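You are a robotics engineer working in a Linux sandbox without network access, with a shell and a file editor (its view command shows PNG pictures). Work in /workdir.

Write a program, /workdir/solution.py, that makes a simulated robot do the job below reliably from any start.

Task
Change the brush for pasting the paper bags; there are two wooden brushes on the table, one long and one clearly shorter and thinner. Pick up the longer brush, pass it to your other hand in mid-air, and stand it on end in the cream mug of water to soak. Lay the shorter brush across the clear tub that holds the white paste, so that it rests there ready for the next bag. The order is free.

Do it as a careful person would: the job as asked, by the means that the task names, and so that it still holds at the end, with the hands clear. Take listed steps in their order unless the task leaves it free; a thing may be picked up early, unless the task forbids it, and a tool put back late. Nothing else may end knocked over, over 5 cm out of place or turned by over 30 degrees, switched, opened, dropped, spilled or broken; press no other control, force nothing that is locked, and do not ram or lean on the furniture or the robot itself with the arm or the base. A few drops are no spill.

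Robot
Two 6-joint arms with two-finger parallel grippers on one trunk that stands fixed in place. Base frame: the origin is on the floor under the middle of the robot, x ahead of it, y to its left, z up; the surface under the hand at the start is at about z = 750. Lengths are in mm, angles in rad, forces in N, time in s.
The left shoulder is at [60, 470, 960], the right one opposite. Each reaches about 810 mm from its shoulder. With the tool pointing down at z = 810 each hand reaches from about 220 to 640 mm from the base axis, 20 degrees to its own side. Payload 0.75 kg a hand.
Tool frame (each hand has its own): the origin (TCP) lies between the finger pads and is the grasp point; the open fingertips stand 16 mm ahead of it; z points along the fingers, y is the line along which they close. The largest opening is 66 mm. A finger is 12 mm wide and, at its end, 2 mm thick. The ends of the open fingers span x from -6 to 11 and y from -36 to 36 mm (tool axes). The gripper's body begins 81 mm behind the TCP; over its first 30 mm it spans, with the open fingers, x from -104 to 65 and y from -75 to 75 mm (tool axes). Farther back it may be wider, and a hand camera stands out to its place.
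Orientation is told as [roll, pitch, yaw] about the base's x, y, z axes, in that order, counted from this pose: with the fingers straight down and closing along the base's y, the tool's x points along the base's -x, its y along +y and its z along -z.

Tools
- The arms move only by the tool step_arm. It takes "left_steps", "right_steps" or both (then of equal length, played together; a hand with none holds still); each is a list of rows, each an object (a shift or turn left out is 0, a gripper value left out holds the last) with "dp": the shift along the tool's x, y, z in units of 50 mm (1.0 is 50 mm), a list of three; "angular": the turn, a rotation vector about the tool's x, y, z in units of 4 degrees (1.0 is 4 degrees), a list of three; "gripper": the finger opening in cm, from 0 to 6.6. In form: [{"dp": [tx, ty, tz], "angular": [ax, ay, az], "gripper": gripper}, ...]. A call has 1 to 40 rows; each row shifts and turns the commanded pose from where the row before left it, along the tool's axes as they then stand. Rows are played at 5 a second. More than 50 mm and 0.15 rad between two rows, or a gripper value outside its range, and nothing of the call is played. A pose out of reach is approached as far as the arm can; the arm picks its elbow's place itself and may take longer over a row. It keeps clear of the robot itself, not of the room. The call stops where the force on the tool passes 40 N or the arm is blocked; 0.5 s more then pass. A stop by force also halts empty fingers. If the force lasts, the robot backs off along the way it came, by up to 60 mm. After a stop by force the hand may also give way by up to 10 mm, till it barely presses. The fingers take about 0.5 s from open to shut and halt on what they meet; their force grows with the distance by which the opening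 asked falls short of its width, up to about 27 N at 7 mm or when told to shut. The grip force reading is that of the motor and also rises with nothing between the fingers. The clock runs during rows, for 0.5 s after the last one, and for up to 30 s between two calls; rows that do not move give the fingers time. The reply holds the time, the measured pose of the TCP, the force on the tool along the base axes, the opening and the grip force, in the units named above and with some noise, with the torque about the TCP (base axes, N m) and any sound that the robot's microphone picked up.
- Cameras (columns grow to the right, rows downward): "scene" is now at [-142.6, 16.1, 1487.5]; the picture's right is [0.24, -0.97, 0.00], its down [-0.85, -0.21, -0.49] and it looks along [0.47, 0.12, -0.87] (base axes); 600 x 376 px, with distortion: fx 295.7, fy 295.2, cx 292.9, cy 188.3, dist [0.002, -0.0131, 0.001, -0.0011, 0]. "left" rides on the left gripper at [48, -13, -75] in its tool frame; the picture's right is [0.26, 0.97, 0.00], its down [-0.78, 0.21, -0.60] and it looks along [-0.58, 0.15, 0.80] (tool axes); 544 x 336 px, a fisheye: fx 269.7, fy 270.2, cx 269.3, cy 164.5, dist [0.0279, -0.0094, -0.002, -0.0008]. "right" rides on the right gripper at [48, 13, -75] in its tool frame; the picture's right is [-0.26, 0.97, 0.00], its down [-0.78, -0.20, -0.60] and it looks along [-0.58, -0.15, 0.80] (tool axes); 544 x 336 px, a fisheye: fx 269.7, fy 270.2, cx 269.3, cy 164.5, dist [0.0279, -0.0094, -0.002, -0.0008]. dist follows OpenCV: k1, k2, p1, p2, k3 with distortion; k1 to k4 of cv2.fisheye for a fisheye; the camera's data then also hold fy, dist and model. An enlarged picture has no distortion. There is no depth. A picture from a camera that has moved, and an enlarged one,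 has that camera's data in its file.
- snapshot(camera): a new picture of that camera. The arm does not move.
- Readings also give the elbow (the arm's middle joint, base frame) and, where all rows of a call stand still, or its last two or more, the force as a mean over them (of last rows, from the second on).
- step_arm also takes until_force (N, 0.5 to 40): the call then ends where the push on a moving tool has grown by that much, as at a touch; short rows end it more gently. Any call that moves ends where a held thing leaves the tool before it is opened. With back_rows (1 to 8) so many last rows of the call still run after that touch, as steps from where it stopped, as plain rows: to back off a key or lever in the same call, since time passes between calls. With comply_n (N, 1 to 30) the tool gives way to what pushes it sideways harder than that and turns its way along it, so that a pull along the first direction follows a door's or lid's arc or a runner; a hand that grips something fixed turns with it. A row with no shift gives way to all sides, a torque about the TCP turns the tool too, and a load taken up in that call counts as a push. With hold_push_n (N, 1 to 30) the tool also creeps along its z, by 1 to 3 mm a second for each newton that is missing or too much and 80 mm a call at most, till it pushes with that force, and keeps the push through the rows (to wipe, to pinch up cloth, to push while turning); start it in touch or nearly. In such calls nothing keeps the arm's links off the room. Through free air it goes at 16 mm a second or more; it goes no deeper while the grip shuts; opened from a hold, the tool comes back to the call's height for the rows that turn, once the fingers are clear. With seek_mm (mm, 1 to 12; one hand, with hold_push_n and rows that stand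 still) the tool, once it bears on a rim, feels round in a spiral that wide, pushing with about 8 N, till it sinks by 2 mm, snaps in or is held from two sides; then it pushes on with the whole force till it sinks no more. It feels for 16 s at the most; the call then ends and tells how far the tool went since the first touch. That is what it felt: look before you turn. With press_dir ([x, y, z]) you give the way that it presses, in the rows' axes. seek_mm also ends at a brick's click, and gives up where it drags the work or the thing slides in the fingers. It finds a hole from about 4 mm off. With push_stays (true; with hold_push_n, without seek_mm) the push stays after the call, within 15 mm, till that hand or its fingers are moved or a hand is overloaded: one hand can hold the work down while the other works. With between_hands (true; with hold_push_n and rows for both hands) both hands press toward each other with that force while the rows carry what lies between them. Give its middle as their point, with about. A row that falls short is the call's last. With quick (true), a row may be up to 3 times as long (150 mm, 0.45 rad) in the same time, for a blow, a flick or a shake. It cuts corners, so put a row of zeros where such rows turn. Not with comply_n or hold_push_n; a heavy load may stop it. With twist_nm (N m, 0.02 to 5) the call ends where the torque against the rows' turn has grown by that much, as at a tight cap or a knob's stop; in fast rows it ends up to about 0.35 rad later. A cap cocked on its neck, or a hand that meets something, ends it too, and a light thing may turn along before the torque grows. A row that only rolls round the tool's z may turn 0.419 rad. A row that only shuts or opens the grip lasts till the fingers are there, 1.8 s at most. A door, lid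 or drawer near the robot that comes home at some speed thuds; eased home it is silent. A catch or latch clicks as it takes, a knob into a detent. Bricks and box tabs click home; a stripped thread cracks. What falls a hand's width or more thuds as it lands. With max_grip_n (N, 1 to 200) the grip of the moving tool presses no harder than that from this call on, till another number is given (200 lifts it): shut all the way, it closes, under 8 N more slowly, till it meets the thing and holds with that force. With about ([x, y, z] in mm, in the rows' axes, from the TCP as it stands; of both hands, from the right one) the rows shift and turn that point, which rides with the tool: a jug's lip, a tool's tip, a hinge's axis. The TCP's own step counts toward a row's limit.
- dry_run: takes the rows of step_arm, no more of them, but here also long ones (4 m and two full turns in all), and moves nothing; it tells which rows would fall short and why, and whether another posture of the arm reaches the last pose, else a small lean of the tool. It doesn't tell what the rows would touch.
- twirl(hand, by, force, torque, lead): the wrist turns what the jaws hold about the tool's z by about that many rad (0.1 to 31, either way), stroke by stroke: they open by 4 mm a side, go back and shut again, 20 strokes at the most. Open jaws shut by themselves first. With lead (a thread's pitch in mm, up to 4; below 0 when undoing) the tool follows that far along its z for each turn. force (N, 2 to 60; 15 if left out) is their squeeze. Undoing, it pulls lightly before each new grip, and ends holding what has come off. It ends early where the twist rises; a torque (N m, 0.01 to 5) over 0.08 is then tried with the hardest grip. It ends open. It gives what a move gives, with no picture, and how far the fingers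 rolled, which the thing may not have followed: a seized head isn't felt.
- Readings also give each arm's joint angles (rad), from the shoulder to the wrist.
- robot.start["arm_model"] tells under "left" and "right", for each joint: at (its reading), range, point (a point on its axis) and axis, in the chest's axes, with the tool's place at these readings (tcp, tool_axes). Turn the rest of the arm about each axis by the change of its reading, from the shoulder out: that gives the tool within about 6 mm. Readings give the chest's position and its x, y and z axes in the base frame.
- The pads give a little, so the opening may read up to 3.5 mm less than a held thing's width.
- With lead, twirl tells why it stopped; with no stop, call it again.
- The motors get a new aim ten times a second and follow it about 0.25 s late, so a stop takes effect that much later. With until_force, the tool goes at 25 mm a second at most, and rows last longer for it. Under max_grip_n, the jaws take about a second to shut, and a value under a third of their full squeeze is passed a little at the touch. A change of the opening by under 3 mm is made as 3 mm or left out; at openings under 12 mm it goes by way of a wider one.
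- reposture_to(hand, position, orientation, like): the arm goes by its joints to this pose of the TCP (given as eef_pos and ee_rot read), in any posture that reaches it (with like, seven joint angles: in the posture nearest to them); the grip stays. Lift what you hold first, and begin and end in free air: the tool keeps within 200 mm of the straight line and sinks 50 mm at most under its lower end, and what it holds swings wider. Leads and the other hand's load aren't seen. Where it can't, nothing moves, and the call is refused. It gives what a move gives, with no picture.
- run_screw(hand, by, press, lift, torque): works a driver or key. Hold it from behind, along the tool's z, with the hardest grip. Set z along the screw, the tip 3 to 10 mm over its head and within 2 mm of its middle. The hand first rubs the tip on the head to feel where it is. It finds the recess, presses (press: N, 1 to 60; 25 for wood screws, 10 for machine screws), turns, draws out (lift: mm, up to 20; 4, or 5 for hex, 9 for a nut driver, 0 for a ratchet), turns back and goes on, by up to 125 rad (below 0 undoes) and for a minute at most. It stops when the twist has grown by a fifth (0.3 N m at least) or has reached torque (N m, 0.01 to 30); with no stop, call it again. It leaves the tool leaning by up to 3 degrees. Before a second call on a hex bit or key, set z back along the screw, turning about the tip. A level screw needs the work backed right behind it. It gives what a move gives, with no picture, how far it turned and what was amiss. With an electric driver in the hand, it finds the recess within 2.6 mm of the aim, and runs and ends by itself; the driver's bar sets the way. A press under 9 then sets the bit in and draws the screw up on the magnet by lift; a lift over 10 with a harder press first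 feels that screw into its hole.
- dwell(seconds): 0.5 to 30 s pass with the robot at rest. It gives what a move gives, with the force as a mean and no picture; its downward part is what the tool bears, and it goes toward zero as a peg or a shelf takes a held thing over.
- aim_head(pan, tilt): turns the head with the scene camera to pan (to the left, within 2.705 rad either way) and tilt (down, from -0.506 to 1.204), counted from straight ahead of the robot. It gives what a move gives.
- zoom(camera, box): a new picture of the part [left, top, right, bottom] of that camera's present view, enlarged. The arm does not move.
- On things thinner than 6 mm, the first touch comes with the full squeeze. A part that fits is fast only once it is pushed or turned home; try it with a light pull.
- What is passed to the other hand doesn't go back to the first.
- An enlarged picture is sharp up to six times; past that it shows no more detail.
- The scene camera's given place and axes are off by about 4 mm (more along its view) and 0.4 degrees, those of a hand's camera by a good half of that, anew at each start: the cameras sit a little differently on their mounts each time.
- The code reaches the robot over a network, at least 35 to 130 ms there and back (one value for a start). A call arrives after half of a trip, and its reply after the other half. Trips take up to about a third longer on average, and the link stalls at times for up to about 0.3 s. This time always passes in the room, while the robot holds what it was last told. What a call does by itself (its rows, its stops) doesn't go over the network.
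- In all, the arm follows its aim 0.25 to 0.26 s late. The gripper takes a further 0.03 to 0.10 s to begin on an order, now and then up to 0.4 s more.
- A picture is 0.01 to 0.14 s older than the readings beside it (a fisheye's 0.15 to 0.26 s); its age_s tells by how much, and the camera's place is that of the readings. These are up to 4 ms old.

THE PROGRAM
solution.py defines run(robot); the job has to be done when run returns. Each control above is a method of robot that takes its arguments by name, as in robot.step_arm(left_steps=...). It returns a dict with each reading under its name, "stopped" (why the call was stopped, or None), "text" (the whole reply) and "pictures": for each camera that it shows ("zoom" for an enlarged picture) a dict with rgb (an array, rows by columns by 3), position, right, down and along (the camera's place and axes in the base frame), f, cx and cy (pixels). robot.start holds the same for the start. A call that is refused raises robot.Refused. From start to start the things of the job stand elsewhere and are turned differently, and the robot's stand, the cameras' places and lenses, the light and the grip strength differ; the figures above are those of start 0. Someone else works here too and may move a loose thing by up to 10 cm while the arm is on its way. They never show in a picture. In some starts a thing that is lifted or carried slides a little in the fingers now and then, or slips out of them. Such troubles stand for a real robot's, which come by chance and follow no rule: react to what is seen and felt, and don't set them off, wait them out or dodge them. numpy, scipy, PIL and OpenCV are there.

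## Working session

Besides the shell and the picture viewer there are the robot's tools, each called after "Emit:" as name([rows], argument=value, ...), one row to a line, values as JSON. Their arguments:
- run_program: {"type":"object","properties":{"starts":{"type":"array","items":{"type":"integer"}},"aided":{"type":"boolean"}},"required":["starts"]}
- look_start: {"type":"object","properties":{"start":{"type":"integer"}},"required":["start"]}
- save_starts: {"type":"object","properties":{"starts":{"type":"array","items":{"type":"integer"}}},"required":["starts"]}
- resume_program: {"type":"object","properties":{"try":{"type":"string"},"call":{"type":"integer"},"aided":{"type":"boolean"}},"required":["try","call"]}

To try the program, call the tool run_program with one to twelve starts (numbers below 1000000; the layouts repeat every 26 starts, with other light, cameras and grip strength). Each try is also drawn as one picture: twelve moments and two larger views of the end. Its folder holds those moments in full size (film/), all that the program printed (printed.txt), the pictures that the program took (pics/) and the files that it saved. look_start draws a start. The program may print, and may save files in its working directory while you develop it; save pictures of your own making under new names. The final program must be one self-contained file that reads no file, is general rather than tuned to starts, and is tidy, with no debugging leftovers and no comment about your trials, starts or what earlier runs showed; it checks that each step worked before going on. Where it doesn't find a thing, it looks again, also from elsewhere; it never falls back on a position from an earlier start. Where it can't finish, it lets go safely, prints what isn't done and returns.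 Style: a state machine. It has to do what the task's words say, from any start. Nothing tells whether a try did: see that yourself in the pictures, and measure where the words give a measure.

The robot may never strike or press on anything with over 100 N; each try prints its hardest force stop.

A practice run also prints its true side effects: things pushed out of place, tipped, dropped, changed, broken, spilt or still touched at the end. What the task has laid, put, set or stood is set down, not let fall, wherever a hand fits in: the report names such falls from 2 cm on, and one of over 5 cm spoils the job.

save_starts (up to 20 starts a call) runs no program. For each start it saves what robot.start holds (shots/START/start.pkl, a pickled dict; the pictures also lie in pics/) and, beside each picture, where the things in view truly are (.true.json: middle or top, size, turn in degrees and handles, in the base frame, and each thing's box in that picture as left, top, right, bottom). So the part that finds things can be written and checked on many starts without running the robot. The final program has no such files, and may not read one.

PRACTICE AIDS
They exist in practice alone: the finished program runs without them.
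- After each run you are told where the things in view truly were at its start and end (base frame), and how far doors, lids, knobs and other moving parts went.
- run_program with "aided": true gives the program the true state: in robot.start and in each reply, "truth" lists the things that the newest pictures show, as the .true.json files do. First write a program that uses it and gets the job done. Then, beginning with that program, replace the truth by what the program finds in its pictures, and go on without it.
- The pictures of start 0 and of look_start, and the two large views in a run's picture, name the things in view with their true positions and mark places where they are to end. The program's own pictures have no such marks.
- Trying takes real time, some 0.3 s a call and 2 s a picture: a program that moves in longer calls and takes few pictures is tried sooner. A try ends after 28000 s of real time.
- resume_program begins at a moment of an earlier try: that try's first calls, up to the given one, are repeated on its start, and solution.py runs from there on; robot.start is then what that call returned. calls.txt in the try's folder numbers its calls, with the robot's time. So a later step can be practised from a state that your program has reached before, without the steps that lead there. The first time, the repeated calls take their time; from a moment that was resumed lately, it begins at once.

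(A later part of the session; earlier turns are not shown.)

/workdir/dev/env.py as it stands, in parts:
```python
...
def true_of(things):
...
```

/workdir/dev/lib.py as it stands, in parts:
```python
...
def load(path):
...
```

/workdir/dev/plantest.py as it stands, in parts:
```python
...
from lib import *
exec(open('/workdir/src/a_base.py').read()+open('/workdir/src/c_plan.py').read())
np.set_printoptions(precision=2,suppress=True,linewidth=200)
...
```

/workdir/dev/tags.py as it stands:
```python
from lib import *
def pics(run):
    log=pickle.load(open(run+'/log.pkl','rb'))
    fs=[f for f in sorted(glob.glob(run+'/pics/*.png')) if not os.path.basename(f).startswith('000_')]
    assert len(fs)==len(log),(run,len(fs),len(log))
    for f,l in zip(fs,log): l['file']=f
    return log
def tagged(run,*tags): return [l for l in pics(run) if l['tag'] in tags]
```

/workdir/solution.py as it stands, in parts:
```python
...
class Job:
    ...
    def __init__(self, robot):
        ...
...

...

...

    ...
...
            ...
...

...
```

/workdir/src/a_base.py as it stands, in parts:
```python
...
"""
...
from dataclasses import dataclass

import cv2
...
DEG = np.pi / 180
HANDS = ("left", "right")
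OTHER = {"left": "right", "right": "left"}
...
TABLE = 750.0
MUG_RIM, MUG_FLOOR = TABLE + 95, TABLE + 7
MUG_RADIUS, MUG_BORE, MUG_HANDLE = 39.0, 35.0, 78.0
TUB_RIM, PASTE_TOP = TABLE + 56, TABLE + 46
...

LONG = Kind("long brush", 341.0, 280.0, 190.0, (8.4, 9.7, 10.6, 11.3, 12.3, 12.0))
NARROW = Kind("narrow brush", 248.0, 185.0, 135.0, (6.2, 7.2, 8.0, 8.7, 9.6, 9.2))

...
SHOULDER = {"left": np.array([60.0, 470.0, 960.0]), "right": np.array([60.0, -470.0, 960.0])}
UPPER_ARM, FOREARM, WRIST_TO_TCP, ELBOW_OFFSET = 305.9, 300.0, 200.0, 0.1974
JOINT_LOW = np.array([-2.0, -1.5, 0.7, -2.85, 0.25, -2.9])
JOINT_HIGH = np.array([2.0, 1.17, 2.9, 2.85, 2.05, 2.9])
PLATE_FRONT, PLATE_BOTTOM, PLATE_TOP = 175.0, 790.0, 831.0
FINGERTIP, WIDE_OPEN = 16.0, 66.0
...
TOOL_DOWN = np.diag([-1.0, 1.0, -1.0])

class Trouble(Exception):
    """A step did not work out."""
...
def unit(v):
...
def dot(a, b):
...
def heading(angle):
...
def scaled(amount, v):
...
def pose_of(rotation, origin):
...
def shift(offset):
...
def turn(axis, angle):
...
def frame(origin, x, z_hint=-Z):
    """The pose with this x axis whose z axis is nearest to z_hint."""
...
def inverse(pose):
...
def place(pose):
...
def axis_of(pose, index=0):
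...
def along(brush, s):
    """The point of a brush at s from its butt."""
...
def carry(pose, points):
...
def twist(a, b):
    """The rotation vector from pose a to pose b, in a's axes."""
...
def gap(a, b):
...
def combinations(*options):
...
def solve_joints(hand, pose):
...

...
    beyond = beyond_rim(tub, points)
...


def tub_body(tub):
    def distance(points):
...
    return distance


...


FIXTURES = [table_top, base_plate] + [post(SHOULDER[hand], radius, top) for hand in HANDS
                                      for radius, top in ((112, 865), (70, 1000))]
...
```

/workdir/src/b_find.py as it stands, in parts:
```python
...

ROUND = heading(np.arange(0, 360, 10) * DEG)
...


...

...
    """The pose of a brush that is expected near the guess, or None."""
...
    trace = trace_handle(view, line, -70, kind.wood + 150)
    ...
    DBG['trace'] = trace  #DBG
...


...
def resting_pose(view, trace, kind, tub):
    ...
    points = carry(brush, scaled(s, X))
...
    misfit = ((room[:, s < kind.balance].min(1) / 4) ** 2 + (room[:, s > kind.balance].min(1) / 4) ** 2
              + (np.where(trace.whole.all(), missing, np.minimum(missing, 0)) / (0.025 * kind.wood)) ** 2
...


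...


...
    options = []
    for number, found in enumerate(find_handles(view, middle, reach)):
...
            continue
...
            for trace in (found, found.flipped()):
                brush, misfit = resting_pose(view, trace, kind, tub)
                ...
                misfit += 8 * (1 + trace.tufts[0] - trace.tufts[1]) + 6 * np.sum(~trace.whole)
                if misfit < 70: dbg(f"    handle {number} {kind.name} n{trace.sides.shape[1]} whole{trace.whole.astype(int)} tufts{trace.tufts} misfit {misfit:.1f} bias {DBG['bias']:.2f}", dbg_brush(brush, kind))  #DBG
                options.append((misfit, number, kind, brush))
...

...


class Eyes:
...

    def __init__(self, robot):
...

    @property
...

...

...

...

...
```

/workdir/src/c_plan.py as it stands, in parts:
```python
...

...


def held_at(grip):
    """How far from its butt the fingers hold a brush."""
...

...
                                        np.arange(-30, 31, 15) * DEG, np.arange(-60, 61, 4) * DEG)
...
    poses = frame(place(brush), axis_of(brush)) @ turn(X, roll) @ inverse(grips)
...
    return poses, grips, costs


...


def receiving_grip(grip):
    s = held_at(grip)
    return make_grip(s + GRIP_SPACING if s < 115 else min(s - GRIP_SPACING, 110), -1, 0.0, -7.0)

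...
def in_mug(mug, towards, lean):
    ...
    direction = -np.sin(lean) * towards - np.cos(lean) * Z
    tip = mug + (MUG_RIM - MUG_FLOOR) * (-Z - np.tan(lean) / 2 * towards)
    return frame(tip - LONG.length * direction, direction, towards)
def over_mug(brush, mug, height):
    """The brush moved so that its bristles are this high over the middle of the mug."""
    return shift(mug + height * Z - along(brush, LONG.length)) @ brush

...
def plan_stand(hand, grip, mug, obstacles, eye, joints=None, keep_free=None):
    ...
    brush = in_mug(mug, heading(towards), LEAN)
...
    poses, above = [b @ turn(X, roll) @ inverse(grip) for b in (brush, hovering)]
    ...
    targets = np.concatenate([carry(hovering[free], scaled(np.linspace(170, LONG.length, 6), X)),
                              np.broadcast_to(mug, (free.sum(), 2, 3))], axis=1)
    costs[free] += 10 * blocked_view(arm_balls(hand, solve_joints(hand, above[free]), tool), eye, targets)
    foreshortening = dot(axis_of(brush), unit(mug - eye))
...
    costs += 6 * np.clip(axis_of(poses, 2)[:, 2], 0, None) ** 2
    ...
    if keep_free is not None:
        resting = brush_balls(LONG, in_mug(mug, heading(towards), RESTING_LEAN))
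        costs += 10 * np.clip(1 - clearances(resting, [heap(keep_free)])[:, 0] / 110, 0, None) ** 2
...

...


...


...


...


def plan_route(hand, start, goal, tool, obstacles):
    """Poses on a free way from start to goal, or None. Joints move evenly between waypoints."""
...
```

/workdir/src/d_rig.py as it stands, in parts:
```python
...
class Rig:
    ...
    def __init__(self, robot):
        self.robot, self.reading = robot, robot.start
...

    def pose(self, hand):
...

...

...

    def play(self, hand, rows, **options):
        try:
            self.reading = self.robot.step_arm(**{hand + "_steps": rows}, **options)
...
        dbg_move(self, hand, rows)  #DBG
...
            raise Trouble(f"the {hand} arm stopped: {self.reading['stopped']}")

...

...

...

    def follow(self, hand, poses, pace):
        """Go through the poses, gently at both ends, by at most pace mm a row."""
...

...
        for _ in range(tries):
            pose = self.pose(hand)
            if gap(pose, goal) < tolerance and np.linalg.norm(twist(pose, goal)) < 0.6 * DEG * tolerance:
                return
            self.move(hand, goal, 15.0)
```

```bash
cd /workdir && python3 - <<'E'
import re
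s=open('src/a_base.py').read()
s=s.replace("(7.6, 8.8, 10.0, 11.2, 12.2, 11.8)","(8.4, 9.7, 10.6, 11.3, 12.3, 12.0)").replace("(6.2, 7.0, 7.9, 8.8, 9.5, 8.8)","(6.2, 7.2, 8.0, 8.7, 9.6, 9.2)")
s=s.replace("JOINT_LOW = np.array([-2.0, -1.5, 0.5,","JOINT_LOW = np.array([-2.0, -1.5, 0.7,")
s=s.replace('from dataclasses import dataclass\n','from collections import Counter\nfrom dataclasses import dataclass\n')
i=s.index('def tub_body'); j=s.index('FIXTURES =')
s=s[:i]+'''def ground(tub, points):
    """The height of what lies under points: the table, the tub's rim or the paste."""
    beyond = beyond_rim(tub, points)
    return np.select([beyond > 3, beyond > -9], [TABLE, TUB_RIM], PASTE_TOP)


def tub_body(tub):
    def distance(points):
        beyond, z = beyond_rim(tub, points), points[..., 2]
        return np.minimum(outside(np.abs(beyond + 4) - 4, z - TUB_RIM), outside(beyond, z - PASTE_TOP))
    return distance


def mug_body(mug, handle_ways):
    """A mug is told by the middle of its rim."""
    handles = [post(mug + 58 * way, MUG_HANDLE - 60, MUG_RIM - 8) for way in handle_ways]
    parts = [post(mug, MUG_RADIUS + 2, MUG_RIM)] + handles
    return lambda points: np.min([part(points) for part in parts], axis=0)


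'''+s[j:]
open('src/a_base.py','w').write(s)

s=open('src/b_find.py').read()
s=s.replace('''    beyond = beyond_rim(tub, points)
    room = points[..., 2] - 5 - np.select([beyond > 3, beyond > -9], [TABLE, TUB_RIM], PASTE_TOP - 10)
''','''    room = points[..., 2] - 5 - ground(tub, points)
    room = np.where(ground(tub, points) == PASTE_TOP, room - np.clip(room, -20, 0), room)
''')
s=s.replace('''def find_brushes(view, middle, reach, tub, kinds):
    """The lying brushes of these kinds that a picture shows."""
    options = []
    for number, found in enumerate(find_handles(view, middle, reach)):
        for kind in kinds:
''','''def find_standing(view, mug):
    """The pose of the long brush if it leans in the mug, or None."""
    towards, veer, lean = combinations(np.arange(0, 360, 3) * DEG, np.arange(-18, 19, 6) * DEG,
                                       np.arange(16, 41, 2) * DEG)
    up = scaled(np.sin(lean), heading(towards + veer)) + scaled(np.cos(lean), Z)
    rest = mug + (MUG_BORE - 7) * heading(towards)
    shaft = rest[:, None] + np.arange(0, 160, 8.0)[:, None] * up[:, None]
    scores = wooden(view.colours(shaft)).mean(-1)
    best = np.argmax(scores - np.abs(veer) / 5 - np.abs(lean - RESTING_LEAN) / 5)
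    tip = rest[best] - up[best] * (MUG_RIM - MUG_FLOOR) / up[best, 2]
    dbg(f"    standing score {scores[best]:.2f} towards {towards[best]/DEG:.0f} veer {veer[best]/DEG:.0f} lean {lean[best]/DEG:.0f}")  #DBG
    return frame(tip + LONG.length * up[best], -up[best], X) if scores[best] > 0.6 else None


def find_lying(view, middle, reach, tub, standing):
    """The poses of the lying brushes that a picture shows, by kind."""
    options = []
    for number, found in enumerate(find_handles(view, middle, reach)):
        if standing is not None and np.abs(passing(view.eye, found.sides, standing)[1]).mean() < 20:
            continue
        for kind in (LONG, NARROW) if standing is None else (NARROW,):
''')
s=s.replace('''dbg(f"    handle {number}''','''if misfit < 70: dbg(f"    handle {number}''')
s=s.replace('''ROUND = heading(np.arange(0, 360, 10) * DEG)
''','''ROUND = heading(np.arange(0, 360, 10) * DEG)
RESTING_LEAN = 34 * DEG
''')
s=s.replace('''def measure_brush(view, kind, guess, pivot, reach, slack, swing):
    """The pose of a brush that is expected near the guess, or None."""
    line = seek_handle(view, guess, np.arange(0, kind.wood, 3.0), pivot, reach, 0.35)''','''def measure_brush(view, kind, guess, pivot, slack, swing):
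    """The pose of a brush that is expected near the guess, or None."""
    line = seek_handle(view, guess, np.arange(0, kind.wood, 3.0), pivot, 45, 0.5)''')
s=s.replace("return brush if misfit < 60 else None","return brush if misfit < 90 else None")
s+='''

def lies_across(tub, brush):
    """Whether the narrow brush rests level on the rim, balanced over the tub, with both ends beyond it."""
    points = along(brush, np.array([0, NARROW.balance, NARROW.length]))
    butt, balance, tip = beyond_rim(tub, points)
    return np.all(np.abs(points[:, 2] - TUB_RIM - 5) < 14) and min(butt, tip) > 5 and balance < -12


class Eyes:
    """Takes the pictures."""

    def __init__(self, robot):
        self.robot, pictures = robot, robot.start["pictures"]
        self.casts = {camera: colour_cast(picture["rgb"]) for camera, picture in pictures.items()}
        self.scene = pictures["scene"]
        self.size = np.array(self.scene["rgb"].shape[1::-1])

    @property
    def eye(self):
        return np.asarray(self.scene["position"], float)

    def enlarged(self, middle, width):
        half = self.size / 2 * min(width / self.size[0], 1)
        middle = np.clip(middle, half, self.size - half)
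        reply = self.robot.zoom(camera="scene", box=[int(edge) for edge in np.r_[middle - half, middle + half]])
        dbg_pic("zoom", reply)  #DBG
        picture = reply["pictures"]["zoom"]
        self.scene = dict(self.scene, **{key: picture[key] for key in ("position", "right", "down", "along")})
        return picture

    def overview(self):
        parts = [self.enlarged(self.size / 2 + (right, down), 206) for right in (-100, 100) for down in (-85, 40)]
        return View(stitched(parts), self.casts["scene"])

    def close_up(self, *points):
        pixels = View(self.scene, 1.0).pixels(np.vstack(points))
        low, high = pixels.min(0) - 8, pixels.max(0) + 8
        width = max(100, *(high - low) * self.size[0] / self.size)
        return View(self.enlarged((low + high) / 2, width), self.casts["scene"])

    def from_hand(self, hand):
        reply = self.robot.snapshot(camera=hand)
        dbg_pic(hand, reply)  #DBG
        return View(reply["pictures"][hand], self.casts[hand])
'''
open('src/b_find.py','w').write(s)

s=open('src/c_plan.py').read()
s=s.replace('''def held_at(grip):''','''def grip_of(pose, brush):
    grip = inverse(pose) @ brush
    return frame(place(grip), axis_of(grip), Z)


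def held_at(grip):''')
i=s.index('def lies_on_table'); j=s.index('def receiving_grip')
s=s[:i]+'''def pick_options(hand, kind, brush, tub, obstacles, best_at):
    """Poses, grips and costs for taking a lying brush, best at best_at from its butt."""
    s, side, slant, roll = combinations(np.arange(25, kind.wood - 5, 10.0), (-1, 1),
                                        np.arange(-30, 31, 15) * DEG, np.arange(-60, 61, 4) * DEG)
    points = along(brush, s)
    on_table = points[:, 2] < TABLE + 15
    room = points[:, 2] - ground(tub, points) - 6 * ~on_table
    grips = make_grip(s, side, slant, np.clip(FINGERTIP - room, -5, FINGERTIP - 5))
    poses = frame(place(brush), axis_of(brush)) @ turn(X, roll) @ inverse(grips)
    costs = ((roll / np.where(on_table, 13 * DEG, 30 * DEG)) ** 2 + (slant / (25 * DEG)) ** 2
             + np.sqrt(1 + ((s - best_at) / 15) ** 2) + 0.7 * (side > 0) + 2 * (beyond_rim(tub, points) < 0))
    costs += fingers_cost(hand, poses, obstacles) + fingers_cost(hand, backed_off(poses), obstacles) / 2
    return poses, grips, costs


def fingers_cost(hand, poses, obstacles):
    """The awkwardness of poses in which the open fingertips may touch the table."""
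    obstacles = [obstacle for obstacle in obstacles if obstacle is not table_top]
    return awkwardness(hand, poses, tool_balls(PICK_OPENING), obstacles + [lambda p: table_top(p) + 12], 12.0)


'''+s[j:]
s=s.replace("-1, 0.0, -3.0)","-1, 0.0, -7.0)")
s=s.replace("tip = place(mug) +","tip = mug +").replace("shift(place(mug) + height * Z","shift(mug + height * Z").replace("np.broadcast_to(place(mug),","np.broadcast_to(mug,").replace("unit(place(mug) - eye)","unit(mug - eye)")
s=s.replace("hovering = over_mug(brush, mug, 35)","hovering = over_mug(brush, mug, 50)").replace("LEAN + 6 * DEG","RESTING_LEAN")
s=s.replace("costs += 30 * (foreshortening - foreshortening.clip(0.55, 0.8)) ** 2 * 5","costs += 150 * (foreshortening - foreshortening.clip(0.55, 0.8)) ** 2")
i=s.index('def plan_narrow'); j=s.index('def plan_route')
s=s[:i]+'''def best_pair(hand, options, sequel):
    """The pick that goes best with what follows it, and that sequel; each way round is weighed."""
    poses, grips, costs = options
    picks = [cheapest(hand, poses, grips, np.where(grips[:, 0, 0] * side > 0, costs, np.inf)) for side in (-1, 1)]
    return min([(pick, sequel(pick.grip)) for pick in picks if np.isfinite(pick.cost)], key=total_cost, default=None)


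def total_cost(plans):
    return np.inf if plans is None else sum(plan.cost for plan in plans)


def plan_look(hand, spot, obstacles):
    """A pose from which the hand's camera sees the table round a spot, between the open fingers."""
    yaw, roll, pitch = combinations(np.arange(-180, 180, 15) * DEG, np.arange(-20, 21, 10) * DEG,
                                    np.arange(-30, 11, 10) * DEG)
    rotation = turn(Z, yaw) @ pose_of(TOOL_DOWN, np.zeros(3)) @ turn(X, roll) @ turn(Y, -pitch)
    poses = shift(spot) @ rotation @ shift([70, 0, -200])
    sight = unit(carry(poses, HAND_CAMERA[None])[:, 0] - spot)
    costs = (awkwardness(hand, poses, tool_balls(WIDE_OPEN), obstacles, 40.0) + 3 * np.cos(yaw) ** 2
             + dot(*[sight - unit(Z + 0.15 * X)] * 2) / 0.2 ** 2)
    return cheapest(hand, poses, np.eye(4), costs)


def plan_put_back(hand, grip, brush, obstacles):
    poses = frame(place(brush), axis_of(brush)) @ turn(X, np.arange(-60, 61, 5) * DEG) @ inverse(grip)
    return cheapest(hand, poses, grip, fingers_cost(hand, poses, obstacles) + 5 * axis_of(poses, 2)[:, 2])


'''+s[j:]
open('src/c_plan.py','w').write(s)
s=open('src/a_base.py').read()
s=s.replace("FINGERTIP, WIDE_OPEN = 16.0, 66.0\n","FINGERTIP, WIDE_OPEN = 16.0, 66.0\nHAND_CAMERA = np.array([48.0, 0.0, -75.0])\n")
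open('src/a_base.py','w').write(s)

s=open('src/d_rig.py').read()
s=s.replace('''        self.robot, self.reading = robot, robot.start
''','''        self.robot, self.reading = robot, robot.start
        self.held = {}  # by hand: the kind of brush and the grip on it
''')
i=s.index('    def play'); j=s.index('    def follow')
s=s[:i]+'''    def grips_something(self, hand):
        return 2.0 < self.opening(hand) < 15.0

    def tool(self, hand):
        """Balls that fill the gripper and what it holds."""
        balls = tool_balls(self.opening(hand))
        return np.concatenate([balls, brush_balls(*self.held[hand])]) if hand in self.held else balls

    def play(self, hand, rows, **options):
        try:
            self.reading = self.robot.step_arm(**{hand + "_steps": rows}, **options)
        except self.robot.Refused as refusal:
            raise Trouble(f"a move of the {hand} arm was refused: {refusal}") from None
        dbg_move(self, hand, rows)  #DBG
        for holder in list(self.held):
            if not self.grips_something(holder):
                raise Trouble(f"the {self.held.pop(holder)[0].name} slipped out of the {holder} hand")
        if self.reading["stopped"] and not options:
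            raise Trouble(f"the {hand} arm stopped: {self.reading['stopped']}")

    def set_opening(self, hand, *openings):
        self.play(hand, [{"gripper": opening / 10} for opening in openings] + [{}])

    def grasp(self, hand, kind, grip):
        self.set_opening(hand, 0)
        if not self.grips_something(hand):
            raise Trouble(f"the {hand} hand missed the {kind.name}")
        self.held[hand] = kind, grip

    def release(self, hand, opening):
        """Open the fingers step by step."""
        del self.held[hand]
        self.set_opening(hand, 16, *np.arange(16, opening, 8), opening, opening)

'''+s[j:]
s=s.replace('''    def settle(self, hand, goal, tolerance=3.0, tries=3):
        """Correct the pose until it is read within the tolerance."""
        for _ in range(tries):
            pose = self.pose(hand)
            if gap(pose, goal) < tolerance and np.linalg.norm(twist(pose, goal)) < 0.6 * DEG * tolerance:
                return
            self.move(hand, goal, 15.0)
''','''    def settle(self, hand, goal, tolerance=3.0, tries=4):
        """Move, and correct the pose until it is read within the tolerance."""
        for _ in range(tries):
            pose = self.pose(hand)
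            if gap(pose, goal) < tolerance and np.linalg.norm(twist(pose, goal)) < 0.6 * DEG * tolerance:
                return
            self.move(hand, goal, 15.0)
''')
open('src/d_rig.py','w').write(s)
E
cat > src/e_job.py <<'E'

# ---------------------------------------------------------------- the job

HEAD_AIMS = ((0.0, 0.95), (0.5, 0.95), (-0.5, 0.95), (0.0, 0.7))
PARK = {hand: pose_of(TOOL_DOWN, SHOULDER[hand] + [280, 0, 120]) for hand in HANDS}
MOST_TRIES = 8


def around(spot, reach, heights):
    return np.array([[*(spot[:2] + reach * way[:2]), z] for way in ROUND[::3] for z in heights])


def brush_ends(kind, brush):
    return along(brush, np.array([-15, kind.length + 15]))


def motion_onto(brush, target, s):
    """The least motion that lays a brush along the target, with their points at s together."""
    rotation = Rotation.align_vectors([axis_of(target)], [axis_of(brush)])[0].as_matrix()
    return shift(along(target, s)) @ pose_of(rotation, np.zeros(3)) @ shift(-along(brush, s))


class Job:
    """The state machine. A state is a method that returns the next state, or raises Trouble."""

    def __init__(self, robot):
        self.robot, self.rig, self.eyes = robot, Rig(robot), Eyes(robot)
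        self.mug = self.tub = self.standing = None
        self.handle_ways = ROUND
        self.lying = {}  # by kind: the pose of a brush as last seen lying
        self.taker = None  # the hand that the long brush has been passed to
        self.way_out = None  # a hand that is close to things, and a pose in free air for it
        self.given_up = set()
        self.tries = Counter()

    def run(self):
        state = self.survey
        while state:
            self.tries[state] += 1
            dbg_state(self, state)  #DBG
            try:
                state = state()
            except Trouble as trouble:
                print(f"{state.__name__}: {trouble}")
                dbg("  TROUBLE", trouble)  #DBG
                state = None if state == self.give_up else self.recover
            if state and state != self.give_up and self.tries[state] >= 3 * MOST_TRIES:
                state = self.give_up
        self.report()

    def report(self):
        undone = [text for text, done in (
            ("the long brush has not been passed to the other hand", self.taker is not None),
            ("the long brush is not seen standing in the mug", self.standing is not None),
            ("the narrow brush is not seen lying across the tub", self.narrow_is_laid())) if not done]
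        print("Not done: " + "; ".join(undone) if undone else "Done.")

    # ------------------------------------------------------------ what is known

    def narrow_is_laid(self):
        return NARROW in self.lying and lies_across(self.tub, self.lying[NARROW])

    def obstacles(self, but=None):
        if self.mug is None or self.tub is None:
            return FIXTURES + [lambda points: points[..., 2] - MUG_RIM]
        brushes = list(self.lying.items()) + [(LONG, self.standing)] * (self.standing is not None)
        return (FIXTURES + [mug_body(self.mug, self.handle_ways), tub_body(self.tub)]
                + [rod(kind, brush) for kind, brush in brushes if kind is not but])

    def plan_long(self):
        """The pick of the long brush, and how the hand that ends up with it can stand it in the mug."""
        obstacles, pairs = self.obstacles(but=LONG), []
        for hand in [self.taker] if self.taker else HANDS:
            options = pick_options(hand, LONG, self.lying[LONG], self.tub, obstacles, 115 if self.taker else 45)
            pairs.append(best_pair(hand, options, lambda grip: plan_stand(
                self.taker or OTHER[hand], grip if self.taker else receiving_grip(grip),
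                self.mug, obstacles, self.eyes.eye)))
        return min(pairs, key=total_cost)

    def plan_narrow(self):
        """The pick of the narrow brush, and how that hand can lay it across the tub."""
        obstacles = self.obstacles(but=NARROW)
        return min([best_pair(hand, pick_options(hand, NARROW, self.lying[NARROW], self.tub, obstacles, NARROW.balance),
                              lambda grip: plan_lay(hand, grip, self.tub, obstacles)) for hand in HANDS],
                   key=total_cost)

    def room_for_narrow(self):
        """Balls that fill the way of the arm that is to move the narrow brush."""
        plans = self.plan_narrow() if NARROW in self.lying else None
        if not np.isfinite(total_cost(plans)):
            return np.array([[*place(self.tub) + 100 * Z, 100]])
        hand = plans[0].hand
        poses = np.array([raised(plan.pose, height) for plan in plans for height in (0, 90)])
        return arm_balls(hand, solve_joints(hand, poses), tool_balls(WIDE_OPEN)).reshape(-1, 4)

    def see_held(self, hand, view):
        """The pose of the brush in a hand as a picture of the scene camera shows it, or None."""
        kind, grip = self.rig.held[hand]
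        brush = measure_brush(view, kind, self.rig.pose(hand) @ grip, held_at(grip), np.array([20, 5, 5]), 8 * DEG)
        dbg_true(kind, brush)  #DBG
        return brush

    def held_ends(self, hand):
        kind, grip = self.rig.held[hand]
        return brush_ends(kind, self.rig.pose(hand) @ grip)

    # ------------------------------------------------------------ shared moves

    def travel(self, hand, goal):
        rig, other = self.rig, OTHER[hand]
        obstacles = self.obstacles() + [heap(arm_balls(other, rig.joints(other), rig.tool(other)))]
        route = plan_route(hand, rig.pose(hand), goal, rig.tool(hand), obstacles)
        if route is None:
            raise Trouble(f"the {hand} arm finds no free way")
        rig.follow(hand, route, 28.0 if hand in rig.held else 38.0)

    def park(self, hand):
        if gap(self.rig.pose(hand), PARK[hand]) > 60:
            self.travel(hand, PARK[hand])

    def withdraw(self):
        if self.way_out:
            (hand, pose), self.way_out = self.way_out, None
            self.rig.move(hand, pose, 12.0)

    def close_in(self, hand, kind, pose, grip, in_air):
        """Steer the open fingers round a brush by the hand's own camera, and shut them."""
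        rig, s = self.rig, held_at(grip)
        on_table = along(pose @ grip, s)[2] < TABLE + 15
        first = pose
        for standoff, tolerance in ((HOVER, (15, 8, 15)), (28, (10, 4, 10)), (0, (14, 7, 4 if on_table else 7))):
            for look in range(4):
                if standoff == 0 and on_table:
                    rig.move(hand, raised(pose, -6), 10.0)
                else:
                    rig.settle(hand, backed_off(pose, standoff), min(tolerance) * 0.7)
                self.way_out = hand, backed_off(pose, HOVER + 15)
                seen = measure_brush(self.eyes.from_hand(hand), kind, pose @ grip, s, 15.0, 6 * DEG)
                if seen is None:
                    raise Trouble(f"the {hand} hand's camera does not find the {kind.name}")
                seen = inverse(pose) @ seen
                offset = along(seen, s) - along(grip, s)
                if in_air:
                    offset -= dot(offset, axis_of(seen)) * axis_of(seen)
                pose = pose @ shift(offset) @ turn(Z, np.arctan(axis_of(seen)[1] / axis_of(seen)[0]))
                if gap(pose, first) > 50:
                    raise Trouble(f"the {kind.name} is no longer where it was")
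                error = place(inverse(rig.pose(hand)) @ backed_off(pose, standoff))
                dbg(f"  standoff {standoff} error {error} moved {place(pose) - place(first)}")  #DBG
                if np.all(np.abs(error) < tolerance) or (standoff == 0 and look and abs(error[1]) < 10):
                    break
            else:
                raise Trouble(f"the {hand} hand cannot be lined up with the {kind.name}")
        rig.grasp(hand, kind, shift(error * [1, 0, 1]) @ grip)

    def pick(self, kind, plans):
        if not np.isfinite(total_cost(plans)):
            raise Trouble(f"no hand can take the {kind.name} as it lies")
        rig, hand, brush = self.rig, plans[0].hand, self.lying[kind]
        dbg(f"  plan {hand} cost {plans[0].cost:.1f}+{plans[1].cost:.1f} s {held_at(plans[0].grip):.0f} z {axis_of(plans[0].pose, 2)}")  #DBG
        self.park(OTHER[hand])
        rig.set_opening(hand, PICK_OPENING)
        self.travel(hand, backed_off(plans[0].pose, HOVER + 20))
        self.close_in(hand, kind, plans[0].pose, plans[0].grip, in_air=False)
        self.taken_from = self.lying.pop(kind)
        lifted = raised(rig.pose(hand), 22)
        under_plate = PLATE_FRONT + 25 - brush_ends(kind, brush)[:, 0].min()
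        if under_plate > 0:
            rig.settle(hand, lifted, 8.0)
            lifted = shift(under_plate * X) @ lifted
        rig.follow(hand, [rig.pose(hand), lifted, raised(lifted, 75)], 12.0)
        self.way_out = None

    # ------------------------------------------------------------ states

    def survey(self):
        """With the arms out of the way, find the things, and choose what to do next."""
        for hand in sorted(HANDS, key=lambda hand: -self.rig.pose(hand)[2, 3]):
            self.park(hand)
        for pan, tilt in HEAD_AIMS:
            self.robot.aim_head(pan=pan, tilt=tilt)
            view = self.eyes.overview()
            middle, reach = view.at_height(view.axes[2], TABLE) + 90 * heading(np.array(pan)), (320, 520)
            mug, tub = find_mug(view, middle, reach), find_tub(view, middle, reach)
            if mug is not None and tub is not None:
                break
        else:
            raise Trouble("the mug and the tub are not both to be seen")
        self.mug, self.tub, self.handle_ways = mug, tub, handle_ways(view, mug)
        in_hand = [kind for kind, _ in self.rig.held.values()]
        self.standing = find_standing(view, mug) if LONG not in in_hand else None
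        self.lying = {kind: brush for kind, brush in find_lying(view, middle, reach, tub, self.standing).items()
                      if kind not in in_hand}
        dbg_world(self)  #DBG
        return self.choose

    def choose(self):
        for hand, (kind, _) in self.rig.held.items():
            state = self.lay_narrow if kind is NARROW else self.stand_long if self.taker else self.pass_long
            return state if self.tries[state] < MOST_TRIES else self.give_up
        for kind, done, state in ((LONG, self.standing is not None, self.pick_long),
                                  (NARROW, self.narrow_is_laid(), self.pick_narrow)):
            if not done and kind not in self.given_up and self.tries[state] < MOST_TRIES:
                self.wanted = kind
                return state if kind in self.lying else self.search
        return None

    def search(self):
        """Look for a brush with the hands' cameras, first where the robot's plate hides the table."""
        rig, centre = self.rig, (self.mug + place(self.tub)) / 2
        for x, aside in ((225, 0), (225, -220), (225, 220), (430, -170), (430, 170), (600, 0)):
            spot = np.array([x, centre[1] + aside, TABLE])
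            plan = min([plan_look(hand, spot, self.obstacles()) for hand in HANDS], key=lambda plan: plan.cost)
            if not np.isfinite(plan.cost):
                continue
            self.park(OTHER[plan.hand])
            rig.set_opening(plan.hand, WIDE_OPEN)
            self.travel(plan.hand, plan.pose)
            found = find_lying(self.eyes.from_hand(plan.hand), spot, (200, 260), self.tub, self.standing)
            if self.wanted in found:
                self.lying[self.wanted] = found[self.wanted]
                dbg_world(self)  #DBG
                return self.choose
        self.tries[self.wanted] += 1
        if self.tries[self.wanted] == 2:
            self.given_up.add(self.wanted)
        raise Trouble(f"the {self.wanted.name} is not found")

    def pick_long(self):
        self.pick(LONG, self.plan_long())
        return self.choose

    def pass_long(self):
        rig, (giver,) = self.rig, self.rig.held
        taker, grip = OTHER[giver], rig.held[giver][1]
        self.park(taker)
        for _ in range(3):
            offer, take = plan_meeting(giver, grip, rig.joints(giver), (place(self.tub) + self.mug) / 2,
                                       self.obstacles())
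            dbg(f"  plan cost {offer.cost:.1f} s {held_at(grip):.0f}")  #DBG
            if not np.isfinite(offer.cost):
                raise Trouble("the hands find no place to meet")
            self.travel(giver, offer.pose)
            rig.settle(giver, offer.pose, 6.0)
            brush = self.see_held(giver, self.eyes.close_up(self.held_ends(giver)))
            if brush is None:
                brush = rig.pose(giver) @ grip
                break
            grip = grip_of(rig.pose(giver), brush)
            rig.held[giver] = LONG, grip
            if dot(axis_of(brush), axis_of(offer.pose @ offer.grip)) > np.cos(12 * DEG):
                break
        taken = receiving_grip(grip)
        pose = motion_onto(offer.pose @ offer.grip, brush, 0) @ take.pose @ take.grip @ inverse(taken)
        rig.set_opening(taker, WIDE_OPEN)
        self.travel(taker, backed_off(pose, HOVER + 30))
        self.close_in(taker, LONG, pose, taken, in_air=True)
        self.taker, self.way_out = taker, (giver, backed_off(rig.pose(giver), 90))
        rig.release(giver, 48)
        self.withdraw()
        self.park(giver)
        return self.choose

    def see_mug(self, hand):
        """Find the mug anew, and return the pose of the brush that is held over it."""
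        view = self.eyes.close_up(self.held_ends(hand), around(self.mug, 90, (TABLE, MUG_RIM)))
        mug, brush = find_mug(view, self.mug, 110), self.see_held(hand, view)
        if mug is None or brush is None:
            raise Trouble("the mug and the brush over it are not both to be seen")
        if np.linalg.norm(mug - self.mug) > 25:
            self.mug, self.handle_ways = mug, ROUND
            raise Trouble("the mug is no longer where it was")
        self.mug = mug
        return brush

    def stand_long(self):
        rig, hand = self.rig, self.taker
        grip = rig.held[hand][1]
        plan = plan_stand(hand, grip, self.mug, self.obstacles(), self.eyes.eye, rig.joints(hand),
                          self.room_for_narrow())
        dbg(f"  plan cost {plan.cost:.1f} s {held_at(grip):.0f}")  #DBG
        if not np.isfinite(plan.cost):
            raise Trouble("the mug is out of reach")
        self.travel(hand, over_mug(plan.pose @ grip, self.mug, 85) @ inverse(grip))
        for look in range(6):
            brush = self.see_mug(hand)
            lean = np.clip(np.arccos(-axis_of(brush)[2]), LEAN - 3 * DEG, LEAN + 2 * DEG)
            leaning = in_mug(self.mug, -unit(axis_of(brush) * [1, 1, 0]), lean)
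            error = along(brush, LONG.length) - self.mug
            dbg(f"  tip over mug {error} lean {np.degrees(np.arccos(-axis_of(brush)[2])):.0f}")  #DBG
            if np.linalg.norm(error[:2]) < 7 and error[2] < 35:
                break
            height = 20 if np.linalg.norm(error[:2]) < 45 else 45
            rig.settle(hand, motion_onto(brush, over_mug(leaning, self.mug, height), LONG.length) @ rig.pose(hand))
        else:
            raise Trouble("the bristles cannot be brought over the mug")
        start = rig.pose(hand)
        self.way_out = hand, raised(start, 40)
        entry, end = [motion_onto(brush, target, LONG.length) @ start
                      for target in (over_mug(leaning, self.mug, -8), leaning)]
        rig.follow(hand, [start, entry, end], 10.0)
        rig.settle(hand, end, 4.0, tries=1)
        tip = along(self.see_mug(hand), LONG.length)
        dbg(f"  tip in mug {tip - self.mug}")  #DBG
        if np.linalg.norm((tip - self.mug)[:2]) > MUG_RADIUS + 8 or tip[2] > MUG_FLOOR + 35:
            raise Trouble("the bristles have not gone into the mug")
        if tip[2] > MUG_FLOOR + 8:
            rig.move(hand, raised(rig.pose(hand), MUG_FLOOR - tip[2]), 8.0)
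        self.way_out = hand, backed_off(rig.pose(hand), 85)
        self.standing = in_mug(self.mug, -unit(axis_of(leaning) * [1, 1, 0]), RESTING_LEAN)
        rig.release(hand, WIDE_OPEN)
        self.withdraw()
        return self.survey

    def pick_narrow(self):
        self.pick(NARROW, self.plan_narrow())
        return self.choose

    def see_tub(self, hand):
        """Find the tub anew, and return the pose of the brush that is held over it."""
        view = self.eyes.close_up(self.held_ends(hand), around(place(self.tub), 150, (TUB_RIM,)))
        tub, brush = find_tub(view, place(self.tub), 100), self.see_held(hand, view)
        if tub is None:
            raise Trouble("the tub is not to be seen")
        moved, self.tub = gap(tub, self.tub), tub
        if moved > 20:
            raise Trouble("the tub is no longer where it was")
        return rig_brush(self.rig, hand) if brush is None else brush

    def lay_narrow(self):
        rig, (hand,) = self.rig, self.rig.held
        grip = rig.held[hand][1]
        plan = plan_lay(hand, grip, self.tub, self.obstacles())
        dbg(f"  plan cost {plan.cost:.1f} s {held_at(grip):.0f}")  #DBG
        if not np.isfinite(plan.cost):
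            raise Trouble("the tub is out of reach")
        self.travel(hand, raised(plan.pose, HOVER + 15))
        rig.settle(hand, raised(plan.pose, HOVER), 6.0)
        pose = motion_onto(self.see_tub(hand), plan.pose @ grip, NARROW.balance) @ rig.pose(hand)
        dbg(f"  lay change {place(pose) - place(plan.pose)} {np.degrees(twist(plan.pose, pose))}")  #DBG
        self.way_out = hand, raised(pose, 75)
        rig.settle(hand, raised(pose, 18))
        rig.move(hand, raised(pose, -6), 5.0)
        dbg(f"  lay error {place(rig.pose(hand)) - place(pose)}")  #DBG
        if not lies_across(self.tub, self.see_tub(hand)):
            raise Trouble("the narrow brush is not down across the tub")
        rig.release(hand, RELEASE_OPENING)
        self.withdraw()
        return self.survey

    def recover(self):
        """Get clear of things, keeping hold of what is still held, and look again."""
        rig = self.rig
        if self.way_out and self.way_out[0] not in rig.held and rig.opening(self.way_out[0]) < RELEASE_OPENING:
            rig.set_opening(self.way_out[0], PICK_OPENING)
        self.withdraw()
        return self.survey

    def give_up(self):
        """Put a held brush back where it was taken from, and park the arms."""
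        rig = self.rig
        self.withdraw()
        for hand, (_, grip) in list(rig.held.items()):
            plan = plan_put_back(hand, grip, self.taken_from, self.obstacles())
            if np.isfinite(plan.cost):
                self.travel(hand, raised(plan.pose, HOVER))
            down = rig.pose(hand)[2, :3] * -10 / 50
            rig.play(hand, [{"dp": list(down)}] * 40, until_force=15)
            rig.release(hand, PICK_OPENING)
            rig.move(hand, backed_off(rig.pose(hand), 80))
        for hand in HANDS:
            self.park(hand)
        return None


def run(robot):
    Job(robot).run()
E
python3 - <<'E'
s=open('/workdir/src/e_job.py').read()
s=s.replace("        return rig_brush(self.rig, hand) if brush is None else brush","        return self.rig.pose(hand) @ self.rig.held[hand][1] if brush is None else brush")
s=s.replace("        self.given_up = set()\n","        self.wanted = self.taken_from = None\n        self.given_up = set()\n")
open('/workdir/src/e_job.py','w').write(s)
E
cat > src/x_dbg.py <<'E'


import pickle as _pk, builtins as _bi, time as _time
np.set_printoptions(precision=1, suppress=True, linewidth=200)
_LOG, DBG, _T, _N = [], {}, {}, {'state': '', 'job': None}
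_OUT = open('dbg.txt', 'w')
def dbg(*a):
    _bi.print(*a, file=_OUT, flush=True)
def dbg_move(rig, hand, rows):
    r = rig.reading
    dbg(f"      t{r['time']:.0f} {hand[0]} n{len(rows)} p{place(rig.pose(hand))} q{np.round(np.degrees(rig.joints(hand))).astype(int)} F{np.round(r[hand+'_ft_force']).astype(int)} w{r[hand+'_width']} g{r[hand+'_grasp_force']}", r['stopped'] or '', *[f'{k}: {v}' for k, v in r.items() if 'sound' in k or 'hear' in k])
    if r['stopped']: dbg('   TEXT', r['text'][:300].replace('\n', ' | '))
def dbg_pic(cam, reply):
    truth = [t for t in reply.get('truth', []) if 'yaw' in t]
    for t in truth: _T[t['name']] = t
    j = _N['job']
    _LOG.append(dict(tag=_N['state'], cam=cam, truth=truth, held=dict(j.rig.held), reading={k: v for k, v in j.rig.reading.items() if k not in ('pictures', 'truth', 'text', 'arm_model')}, **({} if cam == 'zoom' else {'hand': cam})))
    _pk.dump(_LOG, open('log.pkl', 'wb'))
    dbg(f"    pic#{len(_LOG)-1} {cam}")
def dbg_state(job, state):
    _N['state'], _N['job'] = state.__name__, job
    if state.__name__ != 'choose': dbg('STATE', state.__name__, f"t{job.rig.reading['time']:.0f} cpu{_time.process_time():.0f}")
def dbg_brush(b, kind):
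    if b is None: return 'None'
    u = axis_of(b)
    return f"mid{along(b, kind.length/2)} yaw{np.degrees(np.arctan2(u[1],u[0])):.1f} el{np.degrees(np.arcsin(u[2])):.1f}"
def _true(name, kind=None):
    t = _T.get(name)
    if not t: return ''
    el = f" el{np.degrees(np.arcsin(np.clip((t['foot_top_z'][1]-t['foot_top_z'][0]-9)/kind.length,0,1))):.0f}" if kind else ''
    return f"TRUE {t['centre']} yaw{t['yaw']}{el} foot{t['foot_top_z'][0]}"
def dbg_true(kind, b):
    dbg('  held', dbg_brush(b, kind), _true('paste brush' if kind is LONG else 'narrow brush', kind))
def dbg_world(j):
    dbg('  mug', j.mug, len(j.handle_ways), _true('mug')); dbg('  tub', place(j.tub), round(np.degrees(np.arctan2(j.tub[1,0], j.tub[0,0]))), _true('paste tub'))
    dbg('  long', dbg_brush(j.lying.get(LONG, j.standing), LONG), _true('paste brush', LONG)); dbg('  narrow', dbg_brush(j.lying.get(NARROW), NARROW), _true('narrow brush', NARROW))
E
cat > build.sh <<'E'
#!/bin/sh
cd /workdir/src
if [ "$1" = final ]; then cat a_base.py b_view.py b_find.py c_plan.py d_rig.py e_job.py | grep -v '#DBG' > ../solution.py
else cat a_base.py b_view.py b_find.py c_plan.py d_rig.py e_job.py x_dbg.py > ../solution.py; fi
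python3 -m py_compile ../solution.py && wc -l ../solution.py
E
chmod +x build.sh; ./build.sh; python3 -c "import scipy; print(scipy.__version__)"; python3 -m pyflakes solution.py 2>&1 | head
```

```text
1398 ../solution.py
1.16.1
python3.13: No module named pyflakes
```

```bash
cd /workdir && cat > dev/plantest.py <<'E'
from env import *
for f in('d_rig','e_job'): exec(compile(open(f'/workdir/src/{f}.py').read(),f,'exec'))
class R:
    def __init__(s,n): s.start=pickle.load(open(f'/workdir/shots/{n}/start.pkl','rb'))
class E: eye=np.array([-133.5,0,1495.])
def job(n):
    j=Job(R(n)); j.eyes=E(); T=true_of(truth(n)); j.mug=place(T['mug']); j.tub=T['tub']
    j.handle_ways=np.array([axis_of(T['mug']),unit((j.mug-E.eye)*[1,1,0])]); j.lying={LONG:T['long'],NARROW:T['narrow']}; return j
if __name__=='__main__':
  for n in range(26):
    j=job(n); t=time.time(); p,st=j.plan_long(); t1=time.time()-t
    del j.lying[LONG]
    o,k=plan_meeting(p.hand,p.grip,solve_joints(p.hand,p.pose),(place(j.tub)+j.mug)/2,j.obstacles())
    S=plan_stand(k.hand,k.grip,j.mug,j.obstacles(),E.eye,solve_joints(k.hand,k.pose),j.room_for_narrow())
    j.standing=in_mug(j.mug,-unit(axis_of(S.pose@S.grip)*[1,1,0]),RESTING_LEAN)
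    a,b=j.plan_narrow(); spot=np.array([225,(j.mug[1]+j.tub[1,3])/2,750]); L=min([plan_look(h,spot,j.obstacles()) for h in HANDS],key=lambda p:p.cost)
    el=lambda q:round(solve_joints(q.hand,q.pose)[2]/DEG)
    print(n,f'pick {p.hand[0]} {p.cost:.1f} s{held_at(p.grip):.0f} e{el(p)} meet {o.cost:.1f} e{el(o)},{el(k)} stand {S.cost:.1f} e{el(S)} narrow {a.hand[0]} {a.cost:.1f} s{held_at(a.grip):.0f} e{el(a)} lay {b.cost:.1f} e{el(b)} look {L.hand[0]} {L.cost:.1f} {t1:.1f}s {time.time()-t:.1f}s')
E
cd dev && python3 plantest.py
```

```text
0 pick l 1.3 s45 e58 meet 2.6 e65,109 stand 3.0 e95 narrow l 1.3 s125 e59 lay 0.2 e62 look r 0.1 0.7s 2.2s
1 pick l 1.2 s45 e62 meet 2.6 e65,109 stand 1.5 e89 narrow l 1.7 s135 e70 lay 0.1 e73 look r 0.1 0.8s 2.3s
2 pick l 1.0 s45 e74 meet 3.0 e75,94 stand 1.6 e106 narrow l 1.1 s135 e86 lay 0.1 e85 look l 0.1 0.7s 2.2s
3 pick l 1.1 s45 e117 meet 3.6 e81,73 stand 2.0 e69 narrow l 2.0 s125 e125 lay 0.1 e140 look l 0.1 0.7s 2.2s
4 pick l 1.0 s45 e68 meet 2.8 e79,103 stand 2.4 e89 narrow l 2.3 s145 e63 lay 0.1 e74 look l 0.1 0.7s 2.3s
5 pick l 1.2 s45 e60 meet 2.8 e69,83 stand 2.1 e98 narrow l 1.5 s135 e60 lay 0.2 e74 look r 0.1 0.5s 1.9s
6 pick l 1.0 s45 e74 meet 3.2 e93,74 stand 2.2 e83 narrow l 1.1 s135 e100 lay 0.1 e85 look l 0.1 0.6s 2.2s
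7 pick l 2.6 s45 e58 meet 2.8 e66,112 stand 1.6 e83 narrow l 1.4 s135 e74 lay 1.0 e62 look r 0.1 0.5s 1.9s
8 pick l 1.3 s45 e58 meet 2.6 e65,109 stand 1.9 e101 narrow l 2.7 s115 e58 lay 0.2 e75 look r 0.1 0.8s 2.3s
9 pick l 9.3 s45 e45 meet 2.9 e55,135 stand 3.5 e138 narrow r 1.0 s135 e118 lay 0.1 e92 look r 0.1 0.8s 2.2s
10 pick l 1.2 s45 e60 meet 2.7 e69,83 stand 2.1 e113 narrow l 1.1 s135 e59 lay 0.4 e68 look l 0.1 0.5s 1.8s
11 pick l 1.0 s45 e74 meet 2.9 e69,83 stand 1.6 e97 narrow l 1.9 s135 e103 lay 0.1 e85 look l 0.1 0.6s 2.1s
12 pick l 1.3 s45 e58 meet 2.5 e68,108 stand 1.8 e90 narrow l 1.2 s135 e69 lay 0.4 e60 look r 0.1 0.6s 2.2s
13 pick l 1.1 s45 e58 meet 3.0 e81,61 stand 1.6 e91 narrow l 1.5 s135 e106 lay 0.1 e72 look l 0.1 0.5s 1.7s
14 pick l 1.0 s45 e74 meet 3.1 e75,94 stand 2.0 e107 narrow l 1.1 s135 e96 lay 0.1 e85 look l 0.1 0.7s 2.2s
15 pick l 2.6 s45 e58 meet 2.7 e58,103 stand 2.2 e87 narrow r 1.0 s135 e96 lay 3.0 e58 look r 0.1 0.5s 1.9s
16 pick l 1.3 s45 e58 meet 2.5 e68,108 stand 1.5 e86 narrow l 1.4 s135 e66 lay 0.1 e71 look r 0.1 0.8s 2.6s
17 pick l 1.1 s45 e58 meet 2.9 e61,76 stand 1.4 e72 narrow l 1.0 s135 e73 lay 0.4 e63 look l 0.1 0.6s 1.9s
18 pick l 1.2 s45 e60 meet 2.8 e69,83 stand 1.8 e103 narrow l 1.8 s135 e57 lay 0.1 e73 look r 0.1 0.5s 1.7s
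19 pick l 1.0 s45 e83 meet 3.0 e93,74 stand 1.8 e86 narrow l 1.4 s135 e70 lay 0.1 e96 look l 0.1 0.7s 2.4s
20 pick l 1.0 s45 e74 meet 3.0 e75,94 stand 2.3 e125 narrow l 1.8 s135 e92 lay 0.1 e85 look l 0.1 0.7s 2.2s
21 pick l 1.0 s45 e74 meet 2.9 e69,83 stand 1.4 e92 narrow l 1.8 s135 e103 lay 0.1 e85 look l 0.1 0.6s 2.1s
22 pick l 1.3 s45 e58 meet 2.7 e65,109 stand 2.2 e88 narrow l 1.3 s125 e59 lay 0.2 e62 look r 0.1 0.6s 2.2s
23 pick l 1.3 s45 e58 meet 2.6 e65,109 stand 1.5 e93 narrow l 1.6 s135 e56 lay 0.2 e72 look r 0.1 0.7s 2.2s
24 pick l 2.1 s45 e60 meet 3.0 e72,66 stand 1.9 e76 narrow l 3.5 s135 e53 lay 1.8 e60 look l 0.1 0.3s 1.3s
25 pick l 1.0 s45 e74 meet 3.1 e75,94 stand 1.6 e95 narrow l 1.1 s135 e85 lay 0.1 e85 look l 0.1 0.8s 2.8s
```

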